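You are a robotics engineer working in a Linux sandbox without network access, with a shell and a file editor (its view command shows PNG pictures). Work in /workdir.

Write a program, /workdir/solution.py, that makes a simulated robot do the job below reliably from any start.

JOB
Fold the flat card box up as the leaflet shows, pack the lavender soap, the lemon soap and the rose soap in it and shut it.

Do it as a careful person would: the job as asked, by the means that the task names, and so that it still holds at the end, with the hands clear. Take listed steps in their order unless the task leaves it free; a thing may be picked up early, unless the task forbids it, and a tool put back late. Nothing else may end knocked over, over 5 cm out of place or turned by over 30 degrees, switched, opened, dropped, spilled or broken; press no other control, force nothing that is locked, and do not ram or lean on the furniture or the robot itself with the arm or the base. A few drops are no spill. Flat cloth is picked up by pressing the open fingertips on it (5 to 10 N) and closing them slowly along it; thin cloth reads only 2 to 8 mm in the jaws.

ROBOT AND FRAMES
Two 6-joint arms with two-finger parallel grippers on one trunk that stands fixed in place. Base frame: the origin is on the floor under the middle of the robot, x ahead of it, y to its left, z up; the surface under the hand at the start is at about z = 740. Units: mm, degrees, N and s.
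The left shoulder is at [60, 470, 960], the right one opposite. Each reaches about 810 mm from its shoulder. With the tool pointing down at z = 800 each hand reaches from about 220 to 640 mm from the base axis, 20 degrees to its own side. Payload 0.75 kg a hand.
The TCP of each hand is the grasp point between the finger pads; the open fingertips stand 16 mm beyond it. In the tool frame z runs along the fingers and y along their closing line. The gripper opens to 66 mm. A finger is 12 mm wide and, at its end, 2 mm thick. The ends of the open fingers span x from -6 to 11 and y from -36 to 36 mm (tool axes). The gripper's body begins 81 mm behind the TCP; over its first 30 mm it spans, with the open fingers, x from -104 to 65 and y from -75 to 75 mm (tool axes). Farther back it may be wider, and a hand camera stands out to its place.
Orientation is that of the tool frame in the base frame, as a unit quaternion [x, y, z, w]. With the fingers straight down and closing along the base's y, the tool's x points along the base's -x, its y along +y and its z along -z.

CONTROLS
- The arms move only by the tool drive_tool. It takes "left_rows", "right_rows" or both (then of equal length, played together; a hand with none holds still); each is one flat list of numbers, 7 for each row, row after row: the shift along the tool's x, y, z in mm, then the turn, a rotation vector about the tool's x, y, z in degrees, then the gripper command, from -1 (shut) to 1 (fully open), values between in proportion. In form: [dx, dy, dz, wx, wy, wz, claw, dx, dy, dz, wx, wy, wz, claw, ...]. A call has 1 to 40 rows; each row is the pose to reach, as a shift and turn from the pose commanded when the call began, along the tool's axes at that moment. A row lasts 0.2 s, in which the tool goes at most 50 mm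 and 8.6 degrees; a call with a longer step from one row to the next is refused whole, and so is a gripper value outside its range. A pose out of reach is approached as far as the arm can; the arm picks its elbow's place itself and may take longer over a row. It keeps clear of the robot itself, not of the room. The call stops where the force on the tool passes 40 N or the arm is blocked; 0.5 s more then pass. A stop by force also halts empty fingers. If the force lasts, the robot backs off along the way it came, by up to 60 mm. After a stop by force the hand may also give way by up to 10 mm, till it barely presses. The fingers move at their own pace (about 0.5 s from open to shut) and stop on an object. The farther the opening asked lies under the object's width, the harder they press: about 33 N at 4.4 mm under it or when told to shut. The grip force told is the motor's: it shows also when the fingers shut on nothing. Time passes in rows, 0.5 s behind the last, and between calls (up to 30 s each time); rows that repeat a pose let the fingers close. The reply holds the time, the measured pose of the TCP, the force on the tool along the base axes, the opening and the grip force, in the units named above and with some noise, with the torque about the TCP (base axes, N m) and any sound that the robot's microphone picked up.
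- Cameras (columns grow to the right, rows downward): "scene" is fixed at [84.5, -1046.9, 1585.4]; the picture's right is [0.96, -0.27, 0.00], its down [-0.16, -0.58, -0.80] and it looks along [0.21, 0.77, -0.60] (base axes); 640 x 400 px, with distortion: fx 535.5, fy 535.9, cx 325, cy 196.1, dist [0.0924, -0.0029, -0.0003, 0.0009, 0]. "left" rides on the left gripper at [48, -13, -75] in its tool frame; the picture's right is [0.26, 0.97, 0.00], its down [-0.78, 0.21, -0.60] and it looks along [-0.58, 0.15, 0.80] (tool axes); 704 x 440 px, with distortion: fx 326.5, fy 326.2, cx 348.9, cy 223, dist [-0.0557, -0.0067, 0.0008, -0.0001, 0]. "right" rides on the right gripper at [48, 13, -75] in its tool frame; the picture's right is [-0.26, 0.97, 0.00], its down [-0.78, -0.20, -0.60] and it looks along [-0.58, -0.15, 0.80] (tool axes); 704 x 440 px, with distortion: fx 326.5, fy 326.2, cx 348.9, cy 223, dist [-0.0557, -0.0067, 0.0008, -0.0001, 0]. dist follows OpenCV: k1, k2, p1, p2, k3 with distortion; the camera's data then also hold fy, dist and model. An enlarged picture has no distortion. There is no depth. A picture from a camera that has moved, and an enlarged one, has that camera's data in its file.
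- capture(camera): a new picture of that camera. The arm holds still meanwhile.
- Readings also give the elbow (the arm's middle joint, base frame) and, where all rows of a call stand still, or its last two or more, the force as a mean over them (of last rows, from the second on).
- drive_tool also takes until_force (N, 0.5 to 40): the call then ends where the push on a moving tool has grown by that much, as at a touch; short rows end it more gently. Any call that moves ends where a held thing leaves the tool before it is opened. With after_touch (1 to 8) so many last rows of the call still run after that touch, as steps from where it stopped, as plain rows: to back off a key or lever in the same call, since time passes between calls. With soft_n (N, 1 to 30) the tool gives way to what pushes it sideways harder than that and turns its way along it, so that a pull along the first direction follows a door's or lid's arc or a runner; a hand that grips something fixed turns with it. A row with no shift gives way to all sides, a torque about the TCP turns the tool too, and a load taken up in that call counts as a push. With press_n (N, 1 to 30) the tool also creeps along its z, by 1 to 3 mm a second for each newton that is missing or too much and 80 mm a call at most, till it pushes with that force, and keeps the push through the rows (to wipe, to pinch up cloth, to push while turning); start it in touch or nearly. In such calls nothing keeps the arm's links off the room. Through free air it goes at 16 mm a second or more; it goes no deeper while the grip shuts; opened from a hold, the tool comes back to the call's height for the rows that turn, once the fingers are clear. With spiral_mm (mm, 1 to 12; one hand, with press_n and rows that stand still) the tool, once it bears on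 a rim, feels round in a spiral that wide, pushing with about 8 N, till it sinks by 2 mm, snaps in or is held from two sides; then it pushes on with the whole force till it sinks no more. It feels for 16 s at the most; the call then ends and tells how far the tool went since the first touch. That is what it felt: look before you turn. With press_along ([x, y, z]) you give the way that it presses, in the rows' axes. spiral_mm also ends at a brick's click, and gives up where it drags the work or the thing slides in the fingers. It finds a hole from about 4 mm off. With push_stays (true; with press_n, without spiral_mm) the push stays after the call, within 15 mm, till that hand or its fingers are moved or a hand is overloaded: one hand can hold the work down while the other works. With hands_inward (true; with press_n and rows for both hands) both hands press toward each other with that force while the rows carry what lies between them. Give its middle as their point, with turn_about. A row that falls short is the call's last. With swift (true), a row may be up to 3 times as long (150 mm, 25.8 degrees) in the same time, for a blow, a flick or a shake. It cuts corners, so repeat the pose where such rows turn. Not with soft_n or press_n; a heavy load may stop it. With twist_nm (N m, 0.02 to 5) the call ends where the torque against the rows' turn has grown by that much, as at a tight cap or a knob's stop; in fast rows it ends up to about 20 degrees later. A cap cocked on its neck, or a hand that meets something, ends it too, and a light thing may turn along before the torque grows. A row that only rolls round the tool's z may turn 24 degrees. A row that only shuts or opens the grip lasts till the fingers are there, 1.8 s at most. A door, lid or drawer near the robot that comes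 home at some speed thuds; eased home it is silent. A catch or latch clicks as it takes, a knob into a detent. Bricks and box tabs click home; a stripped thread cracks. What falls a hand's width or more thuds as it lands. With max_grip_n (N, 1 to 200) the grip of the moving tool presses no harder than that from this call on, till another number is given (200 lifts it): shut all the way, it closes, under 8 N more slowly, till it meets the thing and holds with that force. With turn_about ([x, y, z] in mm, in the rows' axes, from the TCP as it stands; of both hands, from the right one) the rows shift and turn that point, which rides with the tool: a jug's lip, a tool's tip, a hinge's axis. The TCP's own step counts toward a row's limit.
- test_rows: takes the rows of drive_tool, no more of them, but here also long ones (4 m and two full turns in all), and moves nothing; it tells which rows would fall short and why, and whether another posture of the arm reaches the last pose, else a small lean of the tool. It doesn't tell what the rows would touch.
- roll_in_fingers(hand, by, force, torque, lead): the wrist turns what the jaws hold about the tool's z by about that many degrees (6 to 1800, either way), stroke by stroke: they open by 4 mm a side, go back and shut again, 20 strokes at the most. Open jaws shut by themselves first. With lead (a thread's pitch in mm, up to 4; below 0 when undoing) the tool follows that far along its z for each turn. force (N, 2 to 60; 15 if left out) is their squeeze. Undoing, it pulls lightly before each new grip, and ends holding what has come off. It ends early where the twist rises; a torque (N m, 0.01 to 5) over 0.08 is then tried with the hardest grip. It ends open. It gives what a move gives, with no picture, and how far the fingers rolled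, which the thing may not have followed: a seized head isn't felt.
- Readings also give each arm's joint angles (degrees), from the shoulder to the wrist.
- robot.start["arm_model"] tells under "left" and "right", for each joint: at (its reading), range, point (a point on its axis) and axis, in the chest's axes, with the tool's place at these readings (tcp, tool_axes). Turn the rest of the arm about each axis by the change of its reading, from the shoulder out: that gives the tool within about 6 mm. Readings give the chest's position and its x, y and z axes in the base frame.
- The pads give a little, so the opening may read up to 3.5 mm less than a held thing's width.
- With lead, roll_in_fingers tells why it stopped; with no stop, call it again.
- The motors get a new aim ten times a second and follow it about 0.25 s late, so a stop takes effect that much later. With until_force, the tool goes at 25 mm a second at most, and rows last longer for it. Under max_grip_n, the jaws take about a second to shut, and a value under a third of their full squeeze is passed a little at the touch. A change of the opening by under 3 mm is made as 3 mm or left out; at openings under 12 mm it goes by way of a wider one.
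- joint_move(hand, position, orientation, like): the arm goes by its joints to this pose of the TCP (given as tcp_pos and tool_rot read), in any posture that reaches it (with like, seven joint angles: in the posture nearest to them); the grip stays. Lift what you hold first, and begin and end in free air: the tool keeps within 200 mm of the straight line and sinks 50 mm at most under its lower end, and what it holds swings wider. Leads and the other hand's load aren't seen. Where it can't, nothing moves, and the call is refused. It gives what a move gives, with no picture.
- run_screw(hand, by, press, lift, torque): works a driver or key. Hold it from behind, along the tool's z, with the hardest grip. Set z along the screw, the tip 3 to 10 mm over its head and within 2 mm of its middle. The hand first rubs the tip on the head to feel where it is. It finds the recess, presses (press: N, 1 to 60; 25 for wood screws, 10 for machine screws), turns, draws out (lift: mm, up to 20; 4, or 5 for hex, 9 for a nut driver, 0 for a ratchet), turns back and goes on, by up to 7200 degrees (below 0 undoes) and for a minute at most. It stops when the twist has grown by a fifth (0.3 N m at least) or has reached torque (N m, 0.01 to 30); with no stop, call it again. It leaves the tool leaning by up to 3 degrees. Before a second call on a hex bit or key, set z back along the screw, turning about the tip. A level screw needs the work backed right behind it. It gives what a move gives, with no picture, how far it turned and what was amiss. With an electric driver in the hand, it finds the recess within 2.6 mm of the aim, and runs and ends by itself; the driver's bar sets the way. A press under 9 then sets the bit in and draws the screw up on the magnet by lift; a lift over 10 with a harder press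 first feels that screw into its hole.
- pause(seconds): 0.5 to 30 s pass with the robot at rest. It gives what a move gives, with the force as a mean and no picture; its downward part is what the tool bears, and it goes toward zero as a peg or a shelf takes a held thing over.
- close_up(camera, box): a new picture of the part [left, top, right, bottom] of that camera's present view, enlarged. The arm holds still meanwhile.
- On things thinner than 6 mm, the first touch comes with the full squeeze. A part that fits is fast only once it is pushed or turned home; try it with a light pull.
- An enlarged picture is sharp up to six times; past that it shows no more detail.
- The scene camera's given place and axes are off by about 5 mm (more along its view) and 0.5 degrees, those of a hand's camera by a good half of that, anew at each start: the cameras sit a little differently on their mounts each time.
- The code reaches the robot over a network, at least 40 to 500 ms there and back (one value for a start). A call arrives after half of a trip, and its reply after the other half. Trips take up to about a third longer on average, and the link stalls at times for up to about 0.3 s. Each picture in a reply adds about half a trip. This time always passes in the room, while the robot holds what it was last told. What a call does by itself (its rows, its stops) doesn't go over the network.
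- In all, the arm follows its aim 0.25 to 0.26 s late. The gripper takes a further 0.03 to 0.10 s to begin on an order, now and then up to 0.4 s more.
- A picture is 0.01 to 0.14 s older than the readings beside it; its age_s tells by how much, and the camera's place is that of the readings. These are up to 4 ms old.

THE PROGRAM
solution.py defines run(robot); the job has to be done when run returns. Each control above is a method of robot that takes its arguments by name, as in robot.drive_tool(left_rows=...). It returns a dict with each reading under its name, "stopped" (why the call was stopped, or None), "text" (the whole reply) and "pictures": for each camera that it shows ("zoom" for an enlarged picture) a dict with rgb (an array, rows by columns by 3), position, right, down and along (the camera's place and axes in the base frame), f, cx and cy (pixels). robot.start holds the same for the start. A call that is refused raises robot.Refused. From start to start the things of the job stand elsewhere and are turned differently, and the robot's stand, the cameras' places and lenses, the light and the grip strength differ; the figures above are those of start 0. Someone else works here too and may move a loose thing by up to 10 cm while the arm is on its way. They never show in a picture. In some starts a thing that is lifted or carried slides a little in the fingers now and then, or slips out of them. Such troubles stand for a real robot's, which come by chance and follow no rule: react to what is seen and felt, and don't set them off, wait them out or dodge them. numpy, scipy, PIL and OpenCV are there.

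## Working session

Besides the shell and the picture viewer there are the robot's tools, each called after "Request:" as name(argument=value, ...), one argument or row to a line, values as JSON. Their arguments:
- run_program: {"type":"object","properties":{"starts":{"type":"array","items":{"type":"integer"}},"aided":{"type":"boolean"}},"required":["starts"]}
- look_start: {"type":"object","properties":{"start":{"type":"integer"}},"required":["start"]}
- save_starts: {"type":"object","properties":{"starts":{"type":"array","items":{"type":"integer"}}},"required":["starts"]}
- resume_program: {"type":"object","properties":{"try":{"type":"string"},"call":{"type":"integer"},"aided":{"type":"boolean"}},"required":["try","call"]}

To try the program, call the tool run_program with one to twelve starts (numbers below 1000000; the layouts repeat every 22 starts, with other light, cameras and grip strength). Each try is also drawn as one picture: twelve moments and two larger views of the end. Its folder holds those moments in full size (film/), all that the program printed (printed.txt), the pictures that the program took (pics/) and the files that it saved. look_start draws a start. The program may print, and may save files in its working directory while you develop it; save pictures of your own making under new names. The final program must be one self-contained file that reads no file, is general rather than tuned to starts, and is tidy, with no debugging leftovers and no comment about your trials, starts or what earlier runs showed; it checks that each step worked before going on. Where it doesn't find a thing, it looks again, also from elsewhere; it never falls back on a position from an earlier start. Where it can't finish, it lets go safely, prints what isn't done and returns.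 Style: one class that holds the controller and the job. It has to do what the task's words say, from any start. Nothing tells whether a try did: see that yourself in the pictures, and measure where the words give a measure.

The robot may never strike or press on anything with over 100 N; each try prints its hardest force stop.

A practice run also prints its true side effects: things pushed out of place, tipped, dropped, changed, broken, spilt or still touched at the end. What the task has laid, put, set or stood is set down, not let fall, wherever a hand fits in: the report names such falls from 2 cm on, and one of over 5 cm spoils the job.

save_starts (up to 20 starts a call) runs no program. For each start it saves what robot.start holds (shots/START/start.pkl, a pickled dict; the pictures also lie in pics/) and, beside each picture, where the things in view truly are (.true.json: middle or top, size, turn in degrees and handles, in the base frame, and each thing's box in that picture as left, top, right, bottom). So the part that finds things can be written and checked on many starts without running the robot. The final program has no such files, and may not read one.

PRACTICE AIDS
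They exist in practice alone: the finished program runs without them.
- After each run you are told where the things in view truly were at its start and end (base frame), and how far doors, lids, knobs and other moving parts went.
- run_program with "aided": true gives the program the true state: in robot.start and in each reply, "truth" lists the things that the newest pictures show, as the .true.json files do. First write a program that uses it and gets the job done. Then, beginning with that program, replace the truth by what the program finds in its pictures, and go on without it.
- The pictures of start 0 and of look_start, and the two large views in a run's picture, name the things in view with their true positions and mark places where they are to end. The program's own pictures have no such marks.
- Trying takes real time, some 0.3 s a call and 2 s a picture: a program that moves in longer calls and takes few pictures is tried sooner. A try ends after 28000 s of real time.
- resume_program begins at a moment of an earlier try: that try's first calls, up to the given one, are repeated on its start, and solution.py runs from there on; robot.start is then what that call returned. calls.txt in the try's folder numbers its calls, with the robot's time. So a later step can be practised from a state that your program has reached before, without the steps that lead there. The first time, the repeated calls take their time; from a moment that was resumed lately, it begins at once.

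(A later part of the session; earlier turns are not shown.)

```bash
cd /workdir; cat src/3_vis.py src/4_plan.py
```

```text
    # ------------------------------------------------------------------ seeing

    @staticmethod
    def camera_pose(picture):
        pose = shift(*picture['position'])
        pose[:3, :3] = np.transpose([picture['right'], picture['down'], picture['along']])
        return pose

    @staticmethod
    def lens(picture):
        return np.array([[picture['f'], 0, picture['cx']], [0, picture.get('fy', picture['f']), picture['cy']],
                         [0, 0, 1]])

    def develop(self, picture, pose):
        """Straightens a picture and tells the green table from the tan card, whatever the colour cast."""
        lens = self.lens(picture)
        rgb = cv2.undistort(np.ascontiguousarray(picture['rgb']), lens, np.array(picture.get('dist', np.zeros(5))))
        rgb = cv2.GaussianBlur(rgb.astype(np.float32), (0, 0), .7)
        red, green, blue = np.moveaxis(rgb, -1, 0)
        warmth, yellowness = (red - green) / (red + green + 1), (green - blue) / (green + blue + 1)
        plain = (yellowness > .045) & (yellowness < .3) & (green > .5 * np.percentile(green, 85))
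        warmth -= np.percentile(warmth[plain], 8) if plain.any() else 0
        return View(rgb, lens, pose, warmth, plain & (warmth < .03), plain & (warmth > .04) & (warmth < .22))

    def capture(self, camera):
        picture = self.robot.capture(camera=camera)['pictures'][camera]
        if camera not in HANDS:
            return self.develop(picture, self.camera_pose(picture))
        self.joints[camera] = self.ik(camera, self.camera_pose(picture) @ inv(self.mount0[camera]))
        return self.develop(picture, self.tool(camera) @ self.mount[camera])

    @staticmethod
    def project(lens, pose, points):
        local = apply(inv(pose), points)
        return local[..., :2] / np.maximum(local[..., 2:], 10) * lens.diagonal()[:2] + lens[:2, 2]

    @staticmethod
    def sample(image, pixels):
        return map_coordinates(image.astype(np.float32), [pixels[..., 1], pixels[..., 0]], order=1)

    def from_above(self, view, image):
        """An image of a view, laid on the map of the table."""
        return self.sample(image, self.project(view.lens, view.pose, MAP.reshape(-1, 3))).reshape(MAP.shape[:2])

    def footprint(self, box, eye=1e6 * UP):
        """The squares of the map that the card hides from an eye."""
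        covered = np.zeros(MAP.shape[:2], np.uint8)
        for name, frame in self.panel_frames(box).items():
            rays = apply(frame, LOCAL[name]) - eye
            corners = eye + rays * (box[2, 3] - eye[2]) / np.minimum(rays[:, 2:], -30)
            cv2.fillPoly(covered, [np.round((corners - MAP[0, 0])[:, 1::-1] / CELL * 16).astype(np.int32)], 1, shift=4)
        return covered > 0

    def find_card(self, views, headings):
        """The pose in which the card's outline best parts card from table in these views, and how well."""
        seen = sum(self.from_above(v, v.card) - self.from_above(v, v.table) for v in views).clip(-1, 1)
        middle, half, found = np.array(MAP.shape[:2]) // 2, 85, []
        eye = views[0].pose[:3, 3] - self.box[:3, 3] + MAP[tuple(middle)]
        for turn in headings:
            depth = distance_map(~self.footprint(shift(*MAP[tuple(middle)]) @ rz(turn), eye))
            depth = depth[middle[0] - half:middle[0] + half + 1, middle[1] - half:middle[1] + half + 1]
            pattern = np.where(abs(depth) < 35, np.sign(depth), .1 * (depth > 0))
            score = cv2.filter2D(seen, -1, pattern, borderType=cv2.BORDER_CONSTANT) / abs(pattern).sum()
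            best = np.unravel_index(score.argmax(), score.shape)
            found.append((score[best], turn, *MAP[best][:2]))
        score, turn, x, y = max(found)
        return shift(x, y, self.box[2, 3]) @ rz(turn), score

    def rim(self, frames, points=RIM_POINT, chosen=slice(None)):
        """Points given in the frames of the rim's panels, in the base frame."""
        return apply(np.array(list(frames.values()))[RIM_PANEL[chosen]], points[:, None])[:, 0]

    def silhouette(self, view, frames):
        """The rim's samples on the card's silhouette: numbers, points, pixels and outward normals."""
        def pixels(points):
            return self.project(view.lens, view.pose, self.rim(frames, points))

        middle, face = pixels(RIM_POINT), np.array([0, 0, CARD / 2])
        normals = unit((pixels(RIM_POINT + RIM_ALONG) - middle)[:, ::-1] * [1, -1])
        normals *= np.sign(((pixels(RIM_POINT + RIM_OUT) - middle) * normals).sum(1))[:, None]
        points = RIM_POINT + face * np.sign(((pixels(RIM_POINT + face) - middle) * normals).sum(1))[:, None]
        covered = np.zeros(view.warmth.shape, np.uint8)
        for name, frame in frames.items():
            corners = self.project(view.lens, view.pose, apply(frame, np.vstack([LOCAL[name] + face,
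                                                                                 LOCAL[name] - face])))
            cv2.fillConvexPoly(covered, cv2.convexHull(np.round(corners).astype(np.int32)), 1)
        places = pixels(points)
        free = sum(self.sample(covered, places + step * normals) for step in (3, 6)) == 0
        chosen = np.flatnonzero(free & (places > 0).all(1) & (places < covered.shape[::-1]).all(1))
        return chosen, points[chosen], places[chosen], normals[chosen]

    def borders(self, view, frames, reach):
        """Pairs the silhouette's samples with borders of card and table within reach."""
        chosen, points, places, normals = self.silhouette(view, frames)
        steps = np.arange(-reach - 4, reach + 4.1, .5)
        lines = places[:, None] + normals[:, None] * steps[:, None]
        warmth = self.sample(view.warmth, lines)
        drop = (warmth[:, 6:-10] - warmth[:, 10:-6]) * (
            self.sample(view.card, lines[:, :-16]) * self.sample(view.table, lines[:, 16:]) > .5)
        best, row = drop[:, 1:-1].argmax(1) + 1, np.arange(len(drop))
        before, peak, after = (drop[row, best + k] for k in (-1, 0, 1))
        offsets = steps[best + 8] + np.clip((before - after) / (4 * (before - 2 * peak + after) - 1e-9), -.25, .25)
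        good = peak > .015
        return chosen[good], points[good], (places + normals * offsets[:, None])[good], normals[good]

    def fit_card(self, views, box, leeway, hinges=(), reaches=(24, 14, 8, 4, 3)):
        """Fits the box's pose and the hinges whose angles are given to its silhouette in views.

        leeway says how far the pose may stray in each of its six ways.
        Returns the pose, the angles and the number of samples that agree."""
        guess = np.r_[np.zeros(6), [hinges[name] for name in hinges]]
        spread, x, errors = np.r_[leeway, np.full(len(hinges), 15)], guess, np.zeros(0)

        def frames(x):
            return self.panel_frames(box @ to_pose(x[:6]), **dict(zip(hinges, x[6:])))

        def residuals(x):
            placed = frames(x)
            return np.concatenate([((self.project(v.lens, v.pose, self.rim(placed, points, chosen)) - pixels)
                                    * normals).sum(1) for v, (chosen, points, pixels, normals) in zip(views, pairs)])

        for reach in reaches:
            pairs = [self.borders(view, frames(x), reach) for view in views]
            soft = max(reach / 6, .5)
            x = least_squares(lambda x: np.r_[np.arcsinh(residuals(x) / soft) * 2, (x - guess) / spread * 3], x,
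                              loss='cauchy' if reach < 20 else 'linear', f_scale=3, x_scale=spread, max_nfev=12).x
            errors = residuals(x)
        return box @ to_pose(x[:6]), dict(zip(hinges, x[6:])), (abs(errors) < 1.2).sum()

    def viewpoints(self, hand, points, near=210, far=330, count=2000):
        """Free postures in which a hand's camera faces points, and the share of them that each sees."""
        middle, uniform, other = points.mean(0), self.random.uniform, OTHER[hand]
        poses = pointing(heading(middle - SHOULDER[hand]) + uniform(-75, 75, count), uniform(0, 55, count),
                         uniform(-170, 170, count))
        cameras = poses @ self.mount[hand]
        gaze = unit(cameras[:, :3, 2] - uniform(0, .3, (count, 1)) * cameras[:, :3, 1])
        poses[:, :3, 3] = (middle + uniform(-30, 30, (count, 3)) - gaze * uniform(near, far, (count, 1))
                           - cameras[:, :3, 3])
        q = self.ik(hand, poses)
        q = q[(self.ease(q) > 8) & (gaze[:, 2] < -.65)]
        q = q[np.minimum(self.clearance(hand, q, OPEN, self.panel_frames()), self.apart(hand, q, OPEN)) > 35]
        cameras, (lens, size) = self.fk(hand, q) @ self.mount[hand], self.optics[hand]
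        pixels = self.project(lens, cameras, points)
        seen = ((pixels > 10) & (pixels < np.subtract(size, 10))).all(-1)
        eyes = cameras[:, None, :3, 3]
        rays = points - eyes
        seen &= (eyes + rays * (PLATE_TOP - eyes[..., 2:]) / rays[..., 2:])[..., 0] > PLATE_FRONT
        seen &= points[:, 0] > PLATE_FRONT
        seen &= (pixels[..., 1] < .62 * size[1]) | (abs(pixels[..., 0] / size[0] - .5) < .1)
        own, radii = self.spheres(hand, q, OPEN)
        for centres, sizes in ((own[:, :len(FINGERS)], radii[:len(FINGERS)] + 3),
                               self.spheres(other, self.wanted(other), self.gap[other])):
            along = np.maximum(unit(rays) @ np.swapaxes(centres - eyes, -1, -2), 0)
            seen &= (((centres - eyes) ** 2).sum(-1)[:, None] - along ** 2 > sizes ** 2).all(-1)
        return q, seen.mean(1)

    def outer_rim(self):
        """Some points of the card's silhouette as seen from straight above."""
        frames = self.panel_frames()
        points = self.rim(frames)
        return points[self.lookup(distance_map(~self.footprint(self.box)), points) < 6][::5]

    def survey(self, hand, count=7):
        """Pictures of the flat blank from postures that differ much: the joints' readings, views and fits."""
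        q, share = self.viewpoints(hand, self.outer_rim())
        q = q[share > .7 * share.max(initial=0)]
        if len(q) < count:
            raise Trouble('the blank cannot be seen well enough')
        chosen = [q[q[:, 5].argmin()]]
        while len(chosen) < count:
            chosen.append(q[np.linalg.norm((q[:, None] - chosen) * [2, 1.5, 1, 1, 1, .6], axis=-1).min(1).argmax()])
        found = []
        for posture in sorted(chosen, key=lambda posture: posture[5]):
            self.travel(hand, Way(self.fk(hand, posture), OPEN))
            view = self.capture(hand)
            box, _ = self.find_card([view], heading(self.box[:3, 0]) + np.arange(-12, 13, 3))
            box, _, agreeing = self.fit_card([view], box, [100, 100, 50, 20, 20, 30], reaches=(36, 24, 14, 8, 4, 3, 3))
            if agreeing > 80:
                found.append((hand, self.joints[hand], view, inv(view.pose) @ box))
        if len(found) < 4:
            raise Trouble('the blank is not where it seemed to be')
        self.park(hand)
        return found

    def calibrate(self, sightings, touches=()):
        """Finds the joints' offsets, the cameras' mounts and the blank's pose that explain what was seen and felt."""
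        ahead, start = shift(0, 0, 150), self.box

        def unpack(x):
            self.box = start @ shift(*x[:3]) @ rz(x[3])
            for hand, (offset, mount) in zip(HANDS, x[4:].reshape(2, 2, 6)):
                self.offset[hand], self.mount[hand] = offset, self.mount0[hand] @ to_pose(mount)

        def residuals(x):
            unpack(x)
            errors = [to_vector(inv(self.fk(h, q + self.offset[h]) @ self.mount[h] @ ahead) @ self.box
                                @ inv(sighted) @ ahead) * [2, 2, 2, 8, 8, 8] for h, q, _, sighted in sightings]
            heights = [apply(self.fk(h, q + self.offset[h]), TIP)[2] - self.box[2, 3] - CARD for h, q in touches]
            return np.r_[np.ravel(errors), np.multiply(heights, 5), x[4:] / np.tile([1, 1, 1, 2, 2, 2, 3, 3, 4, .4, .4, .4], 2),
                         (self.box[2, 3] - TABLE) / 3]

        fit = least_squares(residuals, np.zeros(28), loss='soft_l1', f_scale=2)
        unpack(fit.x)
        return np.median(abs(fit.fun[:6 * len(sightings)]))

    def map_table(self, views):
        """Maps the free top of the table, and the tall white leaflet on it."""
        free, white = self.footprint(self.box), np.zeros(MAP.shape[:2], bool)
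        for view in views:
            low, high = view.rgb.min(-1), view.rgb.max(-1)
            free |= self.from_above(view, view.table) > .9
            white |= self.from_above(view, ~view.table & ~view.card & (low > .75 * high)
                                     & (low > .6 * np.percentile(high, 85))) > .5
        free = distance_map(distance_map(free) < 12) < -12
        top = cv2.fillConvexPoly(np.zeros(free.shape, np.uint8),
                                 cv2.convexHull(np.argwhere(free)[:, ::-1].astype(np.int32)), 1) > 0
        self.room = distance_map(~free & ~(top & (MAP[..., 0] < PLATE_FRONT + 15)))
        white = distance_map(distance_map(white & ~free) < 30) < -30
        broad = distance_map(distance_map(white) < -65) < 100
        self.tall = distance_map(broad & ~free & (MAP[..., 0] > PLATE_FRONT + 100) & (distance_map(top) < 120))

    def get_bearings(self):
        """Finds the blank, learns the true places of hands and cameras from it, and maps the table."""
        views = [self.develop(p, self.camera_pose(p)) for p in [self.robot.start['pictures']['scene']]]
        for hand in HANDS:
            self.settle(hand, self.ik(hand, self.park_pose(hand)))
        views.append(self.capture('scene'))
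        self.box, score = self.find_card(views, range(0, 360, 4))
        if score < .3:
            self.box, score = self.find_card(views + [self.capture(hand) for hand in HANDS], range(0, 360, 4))
        self.tall = distance_map((distance_map(self.footprint(self.box)) > 90) & (MAP[..., 0] > PLATE_FRONT + 100))
        sightings = self.survey('right') + self.survey('left')
        error = self.calibrate(sightings)
        if error > 2:
            raise Trouble('the cameras do not agree on where the blank lies')
        views += [view._replace(pose=self.box @ inv(sighted)) for _, _, view, sighted in sightings]
        self.map_table(views)
        self.calibrate(sightings, [(hand, self.touch_floor(hand)) for hand in HANDS])
        return views, sightings, error

    # ------------------------------------------------------------------ choosing how to do a step

    def postures(self, hand, poses, gaps, forces, panels=None, tips=6):
        """For poses in the base frame: the joints' true and commanded angles, and the margin that they leave."""
        q = self.ik(hand, poses)
        margin = self.ease(q)
        commanded, good = q.copy(), margin > 0
        gaps, forces = np.broadcast_to(gaps, margin.shape), np.broadcast_to(forces, margin.shape + (3,))
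        commanded[good] += self.yielding(hand, q[good], forces[good])
        margin[good] = np.min([margin[good], self.ease(commanded[good]) + 15, self.off_robot(hand, commanded[good]),
                               self.clearance(hand, q[good], gaps[good], panels, tips)], axis=0)
        return q, commanded, margin

    def card_room(self, box, **angles):
        """How far the card keeps from the robot's plate and from the things on the table."""
        points = self.rim(self.panel_frames(box, **angles))
        above = np.maximum(points[:, 2] - PLATE_TOP, PLATE_BOTTOM - points[:, 2] + box[2, 3] - TABLE + 4)
        plate = np.maximum(points[:, 0] - PLATE_FRONT, 4 * above)
        beside = np.where(points[:, 2] < box[2, 3] + 40, self.lookup(self.room, points), self.lookup(self.tall, points))
        return min(plate.min(), beside.min() + 8)

    def presses(self, hand, box, spots, count, tilt=50):
        """Random poses within reach, the steepest first, in which shut fingers press on spots of the box's floor."""
        uniform, tries = self.random.uniform, 8 * count
        points = apply(box, [(x, y, CARD) for x, y in spots])[self.random.integers(len(spots), size=tries)]
        outward = heading(points - SHOULDER[hand])
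        sway = uniform(-1, 1, tries) * uniform(60, 180, tries)
        poses = tip_at(points, pointing(outward + sway, uniform(0, tilt, tries), sway + uniform(-180, 180, tries)))
        poses = poses[self.ease(self.ik(hand, poses)) > 8][:count]
        return poses[poses[:, 2, 2].argsort()]

    @staticmethod
    def bracing(force, press=22.):
        """The force with which one hand holds the card against the other's."""
        return np.multiply(force, [-.6, -.6, 0]) - press * UP

    def holds(self, hand, box, spots, keys, moving):
        """Poses in which a hand may hold the card down during keys: poses, margins, true and commanded spheres."""
        poses = self.presses(hand, box, spots, 400)
        if box is self.box and hand in self.holding and min(np.linalg.norm(
                apply(inv(box) @ self.holding[hand], TIP)[:2] - spots, axis=1)) < 22:
            poses = np.concatenate([[self.holding[hand]], poses])
        force = box[:3, :3] @ self.bracing(max((key.force for key in keys), key=np.linalg.norm))
        q, commanded, margin = self.postures(hand, poses, 0, force, self.panel_frames(box), 10)
        for key in keys[::3]:
            panels = {name: frame for name, frame in self.panel_frames(box, **key.angles).items() if name in moving}
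            good = margin > 0
            margin[good] = np.minimum(margin[good], self.clearance(hand, q[good], 0, panels, 10))
        good = margin > 0
        return (inv(box) @ poses[good], margin[good], self.spheres(hand, q[good], 0)[0],
                self.spheres(hand, commanded[good], OPEN)[0])

    def best_plan(self, box, step, enough=10.):
        """The first way of doing a step that leaves enough margin, or else the widest."""
        best, options = Plan(0., None, None, None), step.options
        card = min(self.card_room(box, **key.angles) for key in options[0][0][::2])
        still = {name: frame for name, frame in self.panel_frames(box).items() if name not in step.moving}
        poses, gaps, forces = (np.array([[key[i] for key in keys] for keys, _ in options]) for i in range(3))
        for hand in sorted(HANDS, key=lambda hand: hand in self.holding) if card > 0 else ():
            reached = np.flatnonzero(self.ease(self.ik(hand, box @ poses)).min(1) > best.margin)
            q, commanded, margins = self.postures(hand, box @ poses[reached], gaps[reached],
                                                  forces[reached] @ box[:3, :3].T, still)
            margins, known = np.minimum(margins.min(1), min(card, enough)), {}
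            for i in np.argsort(-margins, kind='stable')[:40]:
                keys, spots = options[reached[i]]
                if margins[i] <= best.margin:
                    break
                if str(spots) not in known:
                    known[str(spots)] = self.holds(OTHER[hand], box, spots, keys, step.moving)
                holds, room, true, pressed = known[str(spots)]
                own, forced = self.spheres(hand, q[i], gaps[reached[i]])[0], self.spheres(hand, commanded[i], OPEN)[0]
                live = np.arange(len(holds))
                room = np.minimum(room, margins[i])
                for k in np.roll(range(len(keys)), 6)[::2]:
                    room[live] = np.min([room[live], self.between(true[live], own[k]) - 6,
                                         self.between(pressed[live], forced[k], links_only=True)], axis=0)
                    live = live[room[live] > best.margin]
                if len(live):
                    pick = live[room[live].argmax()]
                    best = Plan(room[pick], hand, keys, holds[pick])
            if best.margin >= enough:
                break
        return best

    # ------------------------------------------------------------------ working on the card

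    def press(self, poses, force=22., gap=0.):
        """Sets hands down in poses given in the box's frame, and presses."""
        poses = {hand: self.box @ pose for hand, pose in poses.items()}
        for hand, pose in poses.items():
            self.travel(hand, Way(shift(0, 0, 25) @ pose, gap))
        self.move({h: [Way(shift(0, 0, 3) @ pose, gap)] for h, pose in poses.items()})
        self.move({h: [Way(pose, gap, -2 * UP), Way(pose, gap, -force * UP)] for h, pose in poses.items()}, speed=15)
        self.holding.update(poses)

    def let_go(self, *hands):
        """Lifts hands that press on the card."""
        hands = [hand for hand in hands or HANDS if self.holding.pop(hand, None) is not None]
        if hands:
            self.move({h: [Way(self.tool(h), self.gap[h]), Way(shift(0, 0, 25) @ self.tool(h), self.gap[h])]
                       for h in hands})

    def touch_floor(self, hand):
        """The joints' readings with the fingertips resting on the box's floor."""
        poses = self.presses(hand, self.box, [(30, 0), (30, 50), (-30, 50)], 400, tilt=35)
        margin = self.postures(hand, poses, 0, np.zeros(3), tips=10)[2] - 200 * poses[:, 2, 2]
        self.press({hand: inv(self.box) @ poses[margin.argmax()]}, force=6)
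        joints = self.joints[hand]
        self.let_go()
        self.park(hand)
        return joints

    def follow(self, hand, keys, limit=8.):
        """Takes a hand through keys while the other braces the card; returns the lag at each tracked key."""
        other, turn, extra, lags, pending = OTHER[hand], self.box[:3, :3], 0., [], []
        for key, following in zip(keys, keys[1:] + [None]):
            if not key.speed:
                self.read(self.robot.pause(seconds=4))
                continue
            track = np.zeros(3) if key.track is None else turn @ key.track
            pending.append(Way(self.box @ key.pose, key.gap, turn @ key.force + extra * track))
            if key.track is None and following and (following.speed, following.squeeze) == (key.speed, key.squeeze):
                continue
            paths = {hand: pending}
            if other in self.holding:
                paths[other] = [Way(self.holding[other], self.gap[other], self.bracing(way.force)) for way in pending]
            self.move(paths, speed=key.speed, max_grip_n=key.squeeze)
            if key.track is not None:
                q, tip = self.wanted(hand), apply(pending[-1].pose, TIP)
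                give = (apply(self.fk(hand, q + self.yielding(hand, q, track)), TIP) - tip) @ track
                lags.append((tip - apply(self.tool(hand), TIP)) @ track)
                extra = np.clip(extra + .8 * lags[-1] / give, -limit / 4, limit)
            self.note(hand, key, extra)
            pending = []
        return lags

    def note(self, hand, key, extra):
        pass

    def perform(self, plan, look=True):
        other = OTHER[plan.hand]
        self.let_go(plan.hand)
        if other not in self.holding or abs(self.holding[other] - self.box @ plan.hold).max() > .01:
            self.let_go(other)
            if min(self.apart(other, np.array([self.wanted(other), self.ik(other, self.box @ plan.hold)]), OPEN)) < 60:
                self.park(*HANDS if self.tool(other)[2, 3] > self.tool(plan.hand)[2, 3] else [plan.hand])
            self.press({other: plan.hold})
        if look:
            self.look(plan.hand)
        self.travel(plan.hand, Way(self.box @ plan.keys[0].pose, plan.keys[0].gap))
        return self.follow(plan.hand, plan.keys)

    def view_from(self, hand, points, judge=None, **limits):
        """Takes a free hand to where its camera sees points well, and takes a picture."""
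        q, share = self.viewpoints(hand, points, **limits)
        if not len(q):
            raise Trouble('there is no place to look from')
        merit = share - np.linalg.norm((q - self.wanted(hand)) * [2, 2, 1.5, 1, 1, 1], axis=1) / 1200
        if judge:
            merit += judge((self.fk(hand, q) @ self.mount[hand])[:, :3, 3])
        self.travel(hand, Way(self.fk(hand, q[merit.argmax()]), OPEN))
        return self.capture(hand)

    def locate(self, view, hinge=None):
        """Corrects the box's pose, and one hinge's angle, from a view; returns the number of samples that agree."""
        leeway, guesses = [15, 15, .3, .1, .1, 4], [{}]
        if hinge:
            guesses = [{hinge: max(0, self.angles[hinge] + more)} for more in (0, -10, 10, -20, -32, -48, -70, -180)]
        fits = [self.fit_card([view], self.box, leeway, guess, (10, 6, 4, 3)) for guess in guesses]
        self.angles.update(max(fits, key=lambda fit: fit[2])[1])
        found = self.find_card([view], heading(self.box[:3, 0]) + np.arange(-30, 31, 3))[0]
        fits += [self.fit_card([view], box, leeway, {hinge: self.angles[hinge]} if hinge else {})
                 for box in (self.box, found)]
        box, angles, agreeing = max(fits, key=lambda fit: fit[2])
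        self.box = shift(*box[:2, 3], self.box[2, 3]) @ rz(heading(box[:3, 0]))
        self.angles.update(angles)
        return agreeing

    def look(self, hand, hinge=None):
        """Looks at the card with a free hand; a wall is seen from within, so that its edge stands against the table."""
        def from_within(eyes):
            local = apply(inv(self.panel_frames()[hinge]), eyes) - [LENGTH[hinge], 0, 0]
            return -np.maximum(abs(heading(local[:, ::2]) - 28) - 14, 0) / 40

        return self.locate(self.view_from(hand, self.outer_rim(), hinge and from_within), hinge)
```

```bash
cd /workdir; cat src/5_fold.py src/6_move.py; echo ------; cat devj.py; echo -----; cat feas.py; echo ----; cat solution.py; echo ----; cat dry.py ov.py r.sh build.sh
```

```text
    # ------------------------------------------------------------------ the ways of folding

    def crease(self, name):
        """A panel's hinge in the box's frame."""
        return self.panel_frames(np.eye(4))[PANELS[name].parent] @ LINK[name]

    def round_crease(self, name, along, flip, gap, lean=6., sway=0.):
        """A maker of keys that put the outer fingertip on the outermost panel of those on a level hinge.

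        A key is given by that panel's slope and the distance from its own hinge. At a flat panel the tool
        is almost upright and square to the edge; as it rises the tool takes on the given lean and sway."""
        hinge, chain = self.crease(name), CHAINS.get(name, {name: 1})

        def bent(slope):
            elastic = min(slope / sum(chain.values()), ELASTIC)
            angles = {part: elastic * weight for part, weight in chain.items()}
            return {**angles, name: slope - sum(angles.values()) + elastic}

        def key(slope, radius, push=0., fold=0., speed=60., tracked=False, panel=None):
            share = np.clip((slope - 28) / 70, 0, 1)
            frame = self.panel_frames(np.eye(4), **bent(slope))[list(chain)[-1]]
            orientation = hinge @ rx(share * sway) @ pointing(180, 6 + share * (lean - 6), flip)
            finger = np.sign(orientation[:3, 1] @ hinge[:3, 0])
            return Key(tip_at(apply(frame, [radius, along, -CARD / 2]), orientation, gap, finger), gap,
                       frame[:3, :3] @ [-push, 0, fold], speed, bent(slope if panel is None else panel),
                       frame[:3, 2] if tracked else None)
        return key

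    def wall_options(self, name, top, rest, push, fold, first):
        """Ways to raise a wall by the far edge of its outermost panel, up to a slope.

        A flat panel is first lifted by friction as far as the slope first, so that its crease sets a
        little and the fingertip gets under the edge at the second go."""
        chain, options = CHAINS.get(name, [name]), []
        now, pace = sum(self.angles[part] for part in chain), 14 + sum(LENGTH[part] for part in chain) / 7
        edge = INNER_EDGE if name == 'front wall' else LENGTH[list(chain)[-1]]
        reach = EXTENT[NAMES.index(list(chain)[-1]), 1, 1] - 13
        for (lean, sway), along, flip, gap in product(((6, 0), (6, 20), (6, -20), (28, 0), (24, 20), (24, -20)),
                                                      (0, -reach, reach, -22, 22), (90, -90), (40., 62.)):
            key = self.round_crease(name, along, flip, gap, lean, sway)
            against = [key(0, edge + 6, 0, -3, 30), key(0, edge, push / 4, -4, 20), key(0, edge, push, -5, 20),
                       key(0, edge, push, -1, 20), key(first / 4, edge, push, fold * .4, pace)]
            keys = [key(now + 10, edge + 40, panel=now), key(max(now - 20, 4), edge + 12, panel=now)]
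            if now < 5:
                keys += [*against, *(key(first * k, edge, push, fold * more, pace) for k, more in
                                     ((.5, .7), (.75, .9), (1, 1), (.65, .3), (.3, -.2))),
                         key(first * .3, edge + 10, speed=30.)]
            if now < 45:
                keys += [*against, key(first / 2, edge, push, fold * .7, pace, True),
                         key(34, edge, push * .9, fold, pace, True), key(54, edge - 1, push * .65, fold, pace, True)]
            else:
                keys.append(key(now - 20, edge - 4, panel=now))
            keys += [key(slope, edge - 8, 0, fold, 2 * pace, True) for slope in (*np.linspace(max(now, 78), top, 4), top)]
            keys += [key(top, edge - 8, 0, fold, 0), *(key(slope, edge - 8) for slope in np.linspace(top, rest, 4)[1:]),
                     key(rest - 20, edge - 6, panel=rest), key(rest - 20, edge + 40, panel=rest)]
            line = apply(self.crease(name), [(x, along * .8, 0) for x in range(-150, -40, 20)])[:, :2]
            options.append((keys, [tuple(spot) for spot in line.round()]))
        return options

    def twist_options(self, name, top, rest, radius, depth):
        """Ways to pinch a panel from its upper end and turn it about its hinge."""
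        hinge, now, options = self.crease(name), self.angles[name], []
        upper = np.sign(hinge[2, 1])
        end = (LOCAL[name][abs(LOCAL[name][:, 0] - radius) < 15, 1] * upper).max()
        for sway, flip in product((0, -12, 12), (0, 180)):
            grip = rz(sway) @ rx(90 * upper) @ rz(flip)

            def key(angle, gap=0., back=0., speed=60.):
                pose = hinge @ ry(-angle) @ tip_at([radius, upper * (end - depth), 0], grip)
                return Key(pose @ shift(0, 0, -back), gap, np.zeros(3), speed, {name: angle})

            keys = [key(now, 34, depth + 22), key(now, 34), *map(key, np.linspace(now, top, 9)), key(top, speed=0),
                    *map(key, np.linspace(top, rest, 4)[1:]), key(rest, 22), key(rest, 22, depth + 22)]
            options.append((keys, FLOOR_SPOTS))
        return options

    def roll_options(self):
        """Ways to roll the wall top and the inner wall over with the leading finger, and to pinch them home."""
        hinge, options, chain = self.crease('front wall'), [], CHAINS['front wall']
        for along, flip, sway in product((0, -40, 40), (90, -90), (0, -20, 20, -35, 35)):
            orientation = hinge @ rx(sway) @ pointing(180, 0, flip)
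            inner = -np.sign(orientation[:3, 1] @ hinge[:3, 0])

            def rolling(angles, radius, fold=0., pull=0., off=0., gap=46.):
                frame = self.panel_frames(np.eye(4), **dict(zip(chain, angles)))['inner wall']
                return Key(tip_at(apply(frame, [radius, along, -CARD / 2 - off]), orientation, gap, inner), gap,
                           frame[:3, :3] @ [pull, 0, fold], 40., dict(zip(chain, angles)),
                           frame[:3, 2] if fold > 4 else None)

            def straddling(gap, height, press=0., speed=25.):
                return Key(tip_at(apply(hinge, [-3.5 - gap / 2 - max(0, gap - 20) / 2.4, along, height]), orientation,
                                  gap, inner), gap, -press * UP, speed, dict.fromkeys(chain, 90))

            now = [self.angles[name] for name in chain]
            keys = [rolling(now, 70, off=45), rolling(now, 25, off=40), rolling((70, 8, 6), 18, 2, off=18),
                    rolling((90, 10, 8), 15, 4, off=5), rolling((90, 40, 12), 17, 8), rolling((87, 70, 13), 17, 9, -2),
                    rolling((85, 94, 14), 17, 10, -2), rolling((88, 92, 22), 30, 7, 3, gap=42.),
                    rolling((88, 90, 45), 36, 6, 4, gap=40.), straddling(38, 12, 7), straddling(38, 2, 9),
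                    straddling(36, 5), straddling(20, 5), straddling(0, 5), straddling(0, 5, speed=0),
                    straddling(20, 5, speed=20.), straddling(20, 80, speed=60.)]
            options.append((keys, FLOOR_SPOTS))
        return options

    # ------------------------------------------------------------------ moving the box

    def wall_grips(self):
        """Poses, in the box's frame, in which the jaws take an upright wall from above."""
        return np.array([tip_at(apply(self.crease(name) @ ry(-self.angles[name]), [25, along, 0]),
                                self.crease(name) @ ry(90 - self.angles[name]) @ rx(sway) @ pointing(180, 0, flip))
                         for sway, along, flip, name in product((0, -18, 18, -36, 36), (0, -35, 35, -60, 60), (90, -90),
                                                                ('side+', 'side-'))
                         if abs(self.angles[name] - 90) < 20])

    def way_to(self, goal):
        """A hand and its pose on the card that can take the box to a goal: by a wall, or else by pressing."""
        boxes, best = [blend(self.box, goal, t) for t in np.linspace(0, 1, 5)], (3., None, None)
        if min(map(self.card_room, boxes[1:])) < min(5, self.card_room(self.box)):
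            return None
        grips = self.wall_grips()
        for hand in HANDS:
            poses = grips if len(grips) else inv(self.box) @ self.presses(hand, self.box, [(0, 0)], 200, tilt=20)
            if len(poses):
                margin = np.min([self.postures(hand, box @ poses, 36 * bool(len(grips)), np.zeros(3),
                                               self.panel_frames(box), 14)[2] for box in boxes], axis=0).clip(max=10)
                best = max(best, (margin.max(), hand, poses[margin.argmax()]), key=lambda way: way[0])
        return best[1:] if best[1] else None

    def carry(self, hand, grip, goal):
        """Takes the box to a new place by one of its walls."""
        above = shift(0, 0, 50)
        self.travel(hand, Way(above @ self.box @ grip, 36))
        self.move({hand: [Way(self.box @ grip, 36), Way(self.box @ grip, 0)]})
        self.move({hand: [Way(shift(0, 0, 2) @ blend(self.box, goal, t) @ grip, 0) for t in np.linspace(0, 1, 5)]
                   + [Way(goal @ grip, 0)]}, speed=70, turn=15)
        self.box = goal
        self.move({hand: [Way(goal @ grip, 30), Way(above @ goal @ grip, 30)]}, speed=40)

    def slide(self, hand, hold, goal, force=12.):
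        """Pushes the flat blank to a new place with the fingertips pressed on it."""
        self.press({hand: hold}, force)
        start, pull = apply(self.tool(hand), TIP), np.zeros(3)
        wanted = goal[:3, 3] - self.box[:3, 3]
        for attempt in range(4):
            lag = (start + wanted - apply(self.tool(hand), TIP)) * [1, 1, 0]
            if np.linalg.norm(lag) < 4:
                break
            pull += .3 * force * unit(lag) if attempt == 0 else .15 * lag.clip(-12, 12)
            self.move({hand: [Way(goal @ hold, 0, pull - force * UP)]}, speed=40)
        self.box = shift(*(apply(self.tool(hand), TIP) - start)[:2], 0) @ self.box
        self.let_go()

    def places(self):
        """Poses that the box might be given, those that suit both arms first."""
        now = heading(self.box[:3, 0])
        turns = now + np.arange(-48, 49, 12) if len(self.wall_grips()) else [now]
        found = np.array(list(product(range(250, 470, 15), range(-240, 121, 20), turns)), float)
        effort = (np.linalg.norm((found - [350, -20, 0]) * [1, 1, 2.5], axis=1)
                  + np.linalg.norm((found - [*self.box[:2, 3], now]) * [1, 1, 2.5], axis=1) / 2)
        return (shift(x, y, self.box[2, 3]) @ rz(turn) for x, y, turn in found[effort.argsort()])

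    def arrange(self, step):
        """Plans a step, and first moves the box if the step cannot be done where it lies."""
        for _ in range(3):
            plan = self.best_plan(self.box, step)
            if plan.margin > 3:
                return plan
            found, tried = [], 0
            for goal in self.places():
                if self.card_room(goal) > 12:
                    margin, tried = self.best_plan(goal, step).margin, tried + 1
                    if margin > 4 and (way := self.way_to(goal)):
                        found.append((margin, goal, way))
                    if found and found[-1][0] >= 10 or len(found) > 12 or tried > 400:
                        break
            if not found:
                break
            _, goal, (hand, pose) = max(found, key=lambda option: option[0])
            self.let_go()
            self.park(OTHER[hand])
            (self.carry if len(self.wall_grips()) else self.slide)(hand, pose, goal)
            self.look(hand)
        raise Trouble('there is no place for the box where the hands can work on it')
------
from sol import *
import sol, pickle, time, traceback
from dev import Rec
np.set_printoptions(precision=1,suppress=True,linewidth=200)
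def short(k): return ''.join(w[0] for w in k.split())
TRUE={'side+':'left side','side-':'right side','front ear+':'left front ear','front ear-':'right front ear','back ear+':'left back ear','back ear-':'right back ear','front wall':'front wall','wall top':'wall top','inner wall':'inner wall','back wall':'back wall','lid':'lid','wing+':'left lid wing','wing-':'right lid wing','flap':'lid flap'}
class Dev(BoxPacker):
    calls=0
    def n(s): return s.calls+len(s.robot.log)-1
    def check(s,name):
        d={k:v for k,v in s.__dict__.items() if k not in('robot','reply')}; d['calls']=s.n(); pickle.dump(d,open(f'{name}.pkl','wb')); print('checkpoint',name,'call',s.n(),'t',s.reply['time_s'])
    @classmethod
    def restore(c,robot,f):
        s=c.__new__(c); s.__dict__.update(pickle.load(open('/workdir/runs/'+f+'.pkl','rb'))); s.robot=robot; s.reply=robot.start; s.scene0=s.__dict__.get('scene0'); return s
    def show(s,r,tag=''):
        t={x['name'].replace('flat card box','').strip():x for x in r.get('truth',[])}; b=t.get('',{})
        s.true={k:v['now'] for k,v in t.items() if 'now' in v}
        if t: print('  truth',tag,b.get('centre'),b.get('yaw'),b.get('tilt'),{short(k):round(v) for k,v in s.true.items() if abs(v)>.9})
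        return t
    def zoom(s,p=(0,0,30),w=450,tag=''):
        cam=s.scene0; C=s.camera_pose(cam); P=apply(s.box,p); u=s.project(s.lens(cam),C,P); r=w/2/apply(inv(C),P)[2]*cam['f']; u=np.clip(u,[r,r*.62],[640-r,400-r*.62])
        return s.show(s.robot.close_up(camera='scene',box=[int(u[0]-r),int(u[1]-r*.62),int(u[0]+r),int(u[1]+r*.62)]),tag)
    def adopt(s):
        for k,v in TRUE.items():
            if v in s.true: s.angles[k]=s.true[v]
    def pose(s): return np.r_[s.box[:3,3],heading(s.box[:3,0])]
    def tip(s,h,tip=TIP): return apply(inv(s.box)@s.tool(h),tip)
    def read(s,r):
        BoxPacker.read(s,r)
        odd=[k for k in r if not k.startswith(('left_','right_','chest','time','text','pictures','stopped','truth','arm_model')) and 'allow a turn' not in k and 'stops so far' not in k]
        if r['stopped'] or odd: print('  !',r['time_s'],r['stopped'],{k:r[k] for k in odd})
    def savemap(s):
        im=np.zeros(MAP.shape[:2]+(3,),np.uint8); im[s.room>0]=(90,160,90); im[s.tall<0]=255; im[s.footprint(s.box)]=(130,180,220); cv2.imwrite('map.png',cv2.resize(im[::-1,::-1],None,fx=2,fy=2,interpolation=0))
def session(robot,f,ck=None):
    robot=Rec(robot); t0=time.time()
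    if ck: j=Dev.restore(robot,ck)
    else: j=Dev(robot); j.scene0={k:v for k,v in robot.start['pictures']['scene'].items() if k!='rgb'}
    try: f(j)
    except Exception: print(traceback.format_exc()[-700:])
    finally: robot.save(); print('end t',j.reply['time_s'],'real',round(time.time()-t0))
def note(s,hand,key,extra):
    d=apply(inv(s.box)@s.tool(hand),TIP)-apply(key.pose,TIP)
    print('   ',{k[:7]:round(v) for k,v in key.angles.items()},'err',d,'extra %.1f'%extra,'F',np.array(s.reply[hand+'_contact_force'])@s.box[:3,:3],'hold',apply(inv(s.box)@s.tool(OTHER[hand]),TIP))
    if getattr(s,'watch',None) and key.angles and int(list(key.angles.values())[0]) in s.watch[2]: s.zoom(*s.watch[:2])
Dev.note=note
def upright(j,h,x,y):
    p=apply(j.box,[x,y,CARD]); return inv(j.box)@tip_at(p,pointing(heading(p-SHOULDER[h]),0,0))
def descr(j,p):
    print('plan',round(p.margin,1),p.hand,'hold',apply(p.hold,TIP),'tilt %.0f'%np.degrees(np.arccos(-p.hold[2,2])),'q',j.ik(p.hand,j.box@p.keys[len(p.keys)//2].pose),j.ik(OTHER[p.hand],j.box@p.hold))
def why(j,box,keys,moving):
    poses,gaps,forces=(np.array(c) for c in list(zip(*keys))[:3]); still={n:f for n,f in j.panel_frames(box).items() if n not in moving}
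    for h in HANDS:
        q=j.ik(h,box@poses); c=q+j.yielding(h,q,forces@box[:3,:3].T); I=lambda a:np.nan_to_num(a,nan=-99).round().astype(int)
        print(h,'ease',I(j.ease(q)),'\n  robot',I(np.minimum(j.off_robot(h,q),j.off_robot(h,c))),'\n  env',I(j.clearance(h,q,gaps,None,6)),'\n  panels',I(j.clearance(h,q,gaps,still,6)),q[4])
def near_zoom(s,hand,P,w=90):
    lens,size=s.optics[hand]; u=s.project(lens,s.tool(hand)@s.mount[hand],P); u=np.clip(u,[w,w*.62],[size[0]-w,size[1]-w*.62])
    return s.show(s.robot.close_up(camera=hand,box=[int(u[0]-w),int(u[1]-w*.62),int(u[0]+w),int(u[1]+w*.62)]))
Dev.near_zoom=near_zoom
def ang(s,name):
    r=s.robot.close_up(camera='scene',box=s.zbox(apply(s.panel_frames()[name],[20,0,0]),260))
    t={x['name'].replace('flat card box','').strip():x for x in r.get('truth',[])}; return t.get(TRUE[name],{}).get('now'),t.get('',{}).get('tilt')
def zbox(s,P,w):
    cam=s.scene0; C=s.camera_pose(cam); u=s.project(s.lens(cam),C,P); r=w/2/apply(inv(C),P)[2]*cam['f']; u=np.clip(u,[r,r*.62],[640-r,400-r*.62]); return [int(u[0]-r),int(u[1]-r*.62),int(u[0]+r),int(u[1]+r*.62)]
Dev.ang=ang; Dev.zbox=zbox
def truth(s,tag='',p=(0,0,30),w=520):
    t=s.zoom(p,w,tag); print('   model',s.pose(),{short(k)+k[-1]:round(v) for k,v in s.angles.items() if abs(v)>.9},'t',s.reply['time_s']); return t
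Dev.truth=truth

def brief(s,hand,key,extra):
    if key.track is None: return
    d=apply(inv(s.box)@s.tool(hand),TIP)-apply(key.pose,TIP)
    print(' %d:%.0f/%.0f/%.0f'%(list(key.angles.values())[-1],-d@key.track,extra,np.linalg.norm(s.reply[hand+'_contact_force'])),end='')
Dev.brief=brief; Dev.full=note; Dev.note=brief
_carry,_slide=Dev.carry,Dev.slide
def carry(s,h,g,goal): print('carry',h,goal[:2,3],heading(goal[:3,0])); _carry(s,h,g,goal)
def slide(s,h,g,goal): print('slide',h,goal[:2,3]); _slide(s,h,g,goal); print(' slid to',s.pose())
Dev.carry,Dev.slide=carry,slide
def quiet_truth(s,p=(0,60,40),w=400):
    import sys
    so=sys.stdout; sys.stdout=open('/dev/null','w'); s.zoom(p,w); sys.stdout=so; return s.true
def tr(s,names,**k):
    t=quiet_truth(s,**k); return [t.get(TRUE[n]) for n in names]
Dev.tr=tr
def verbose(names,p=(0,60,40),w=400):
    def nt(s,hand,key,extra):
        d=apply(inv(s.box)@s.tool(hand),TIP)-apply(key.pose,TIP)
        print('   ',[round(v) for k,v in key.angles.items()],'err',d,'ex %.1f'%extra,'F %.0f'%np.linalg.norm(s.reply[hand+'_contact_force']),'gap',s.reply[hand+'_opening'],s.tr(names,p=p,w=w))
    Dev.note=nt
-----
from devj import *
class R: start={}
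def fixmap(j):
    hull=np.zeros(j.room.shape,np.uint8); cv2.fillConvexPoly(hull,cv2.convexHull(np.argwhere(j.room>0)[:,::-1].astype(np.int32)),1)
    j.room=distance_map(~((j.room>0)|((hull>0)&(MAP[...,0]<PLATE_FRONT+15)))); j.tall=distance_map((j.tall<0)&(MAP[...,0]-MAP[...,1]>400)); return j
def load(s):
    j=Dev.restore(R(),f'027_start{s}/cal'); j.holding={}; return fixmap(j)
def fmap(j,f,yaws,xs=range(400,299,-15),ys=range(-150,-226,-15)):
    for x in xs:
        row=[]
        for yaw in yaws:
            t=''
            for y in ys:
                box=shift(x,y,j.box[2,3])@rz(yaw)
                if j.card_room(box)<8: t+=' #'; continue
                m=f(box); t+=' .' if m<=0 else '%2d'%min(m,9)
            row.append(t)
        yield f'{x:4d}'+' |'.join(row)
def fam(n): return [n,n.replace('side','front ear'),n.replace('side','back ear')]
FRONT=['front wall','wall top','inner wall']; LID=['back wall','lid','wing+','wing-','flap']; EARS=['front ear+','front ear-','back ear+','back ear-']
def steps(j):
    yield 'side+',j.side_options('side+',140),fam('side+'); j.angles['side+']=90
    yield 'side-',j.side_options('side-',140),fam('side-'); j.angles['side-']=90
    for n in EARS: yield n,j.twist_options(n,153,90,33,15),[n,"side"+n[-1]]; j.angles[n]=90
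    yield 'front',j.chain_options('front wall',100.8,8,34,(-76,-25,0,25,76)),FRONT; j.angles['front wall']=58
    yield 'roll',j.roll_options(),FRONT+EARS[:2]; j.angles.update(dict.fromkeys(FRONT,90))
    yield 'lid',j.chain_options('back wall',270.1,6,42,(-55,0,55)),LID
def work(a):
    s,k,yaws=a; j=load(s)
    for i,(n,o,mv) in enumerate(steps(j)):
        if i==k: t=time.time(); m=j.best_plan(j.box,Step(o,mv)).margin; return f'{s} {n} here {m:.0f} {time.time()-t:.2f}s\n'+'\n'.join(fmap(j,lambda b:j.best_plan(b,Step(o,mv)).margin,yaws))
if __name__=='__main__':
    import multiprocessing as mp,sys
    with mp.Pool() as p:
        for t in p.map(work,[(s,int(k),(-45,-35,-25,-15,-5,5) if s!=4 else (-30,-15,0,15)) for s in map(int,sys.argv[1].split(',')) for k in sys.argv[2].split(',')]): print(t)
----
import sys; sys.path.insert(0,'/workdir')
from feas import *
def do(j,o,mv,look=True):
    p=j.arrange(Step(o,mv)); descr(j,p); 
    if DBG: p=p._replace(keys=[k._replace(speed=k.speed and k.speed+i*.01) for i,k in enumerate(p.keys)])
    j.perform(p,look=look); print(); return p
DBG=1
def seat(self):
    out=[]; hinge=self.crease('front wall')
    for sway,flip in product((0,-15,15,-30,30),(90,-90)):
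        o=hinge@rx(sway)@pointing(180,0,flip)
        def key(z,gap,f=0,sq=200,speed=20.): return Key(tip_at(apply(hinge,[-3.5,0,z]),o),gap,-f*UP,speed,{'sq':sq,'f':f},None,sq)
        out.append(([key(80,30),key(12,30,speed=60),key(12,0),key(12,0,0,20),key(12,0,0,14),key(12,0,0,10),key(12,0,8,10),key(11,0,14,10),key(10,0,18,10),key(10,0,10,7),key(10,0,0,7),key(10,20),key(80,20,speed=60)],FLOOR_SPOTS))
    return out
def job(j):
    verbose(FRONT+EARS[:2]+['side+','side-'])
    do(j,seat(j),FRONT+EARS[:2],False); j.truth(); j.adopt(); j.check('roll')
def run(robot): session(robot,job,'048_start1/roll')
----
"""Runs solution.py against a kinematic stand-in, to catch errors before a real try."""
import sys,runpy,os; sys.path.insert(0,'/workdir')
import devj; from devj import *
class Fake:
    Refused=Exception
    def __init__(s): s.start={'time_s':0}; s.t=0; s.j=None
    def reply(s):
        r={'time_s':round(s.t,1),'stopped':None,'pictures':{}}
        for h in HANDS:
            q=s.j.aim[h]; M=s.j.fk(h,q); r[h+'_joint angles']=list(np.insert(q,2,0)); r[h+'_tcp_pos']=M[:3,3]; r[h+'_tool_rot']=Rotation.from_matrix(M[:3,:3]).as_quat(); r[h+'_contact_force']=[0,0,0]; r[h+'_opening']=max(s.j.gap[h],2.5); r[h+'_grip_force']=0
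        r['text']=''; return r
    def drive_tool(s,**k): s.t+=.6+.2*max(len(k.get(h+'_rows',[])) for h in HANDS)/7; return s.reply()
    def pause(s,seconds): s.t+=seconds; return s.reply()
    def close_up(s,**k): return {}
    def capture(s,**k): return {}
f=Fake(); old=Dev.restore.__func__
def restore(c,robot,ck):
    f.j=old(c,robot,ck); f.j.dry=True; return f.j
Dev.restore=classmethod(restore); Dev.look=lambda s,*a,**k:(None,0); Dev.true=__import__("collections").defaultdict(float); Dev.adopt=lambda s:None; Dev.zoom=lambda *a,**k:{}; Dev.check=lambda s,n:None; Dev.note=lambda *a:None; Dev.near_zoom=lambda *a,**k:None
os.chdir('/tmp'); runpy.run_path('/workdir/solution.py')['run'](f)
from feas import *
import json,glob
from PIL import Image
def getview(j,f):
    p=json.load(open(f[:-4]+'.json')); p['rgb']=np.array(Image.open(f).convert('RGB')); h=f[:-4].split('_')[-1]
    if h not in HANDS: return j.develop(p,j.camera_pose(p))
    q=j.ik(h,j.camera_pose(p)@inv(j.mount0[h])); return j.develop(p,j.fk(h,q+j.offset[h])@j.mount[h])
def draw(j,v,box,im=None,col=(255,0,0),**ang):
    im=v.rgb.clip(0,255).astype(np.uint8).copy() if im is None else im
    for n,f in j.panel_frames(box,**ang).items():
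        cv2.polylines(im,[np.round(j.project(v.lens,v.pose,apply(f,LOCAL[n]))*16).astype(np.int32)],True,col,1,cv2.LINE_AA,4)
    return im
def masks(v):
    im=np.zeros(v.rgb.shape,np.uint8); im[v.table]=(0,140,0); im[v.card]=(220,170,90); return im
def out(ims,cols=2,scale=1):
    ims=ims+[ims[0]*0]*(-len(ims)%cols); im=np.vstack([np.hstack(ims[i:i+cols]) for i in range(0,len(ims),cols)]); Image.fromarray(cv2.resize(im,None,fx=scale,fy=scale,interpolation=cv2.INTER_AREA)).save('/workdir/v/s.png')
#!/bin/bash
# r.sh cols width pattern slice : sheet of the newest run's pictures
d=${D:-$(ls -d /workdir/runs/* | tail -1)}; cd /workdir; python3 -c "
from tools import *
fs=sorted(glob.glob('$d/pics/*${3:-zoom}*.png'))[${4:-:}]
sheet(fs,'s',${1:-4},${2:-440})"
#!/bin/bash
cd /workdir; cat src/*.py > sol.py; python3 -c "import sol"
```

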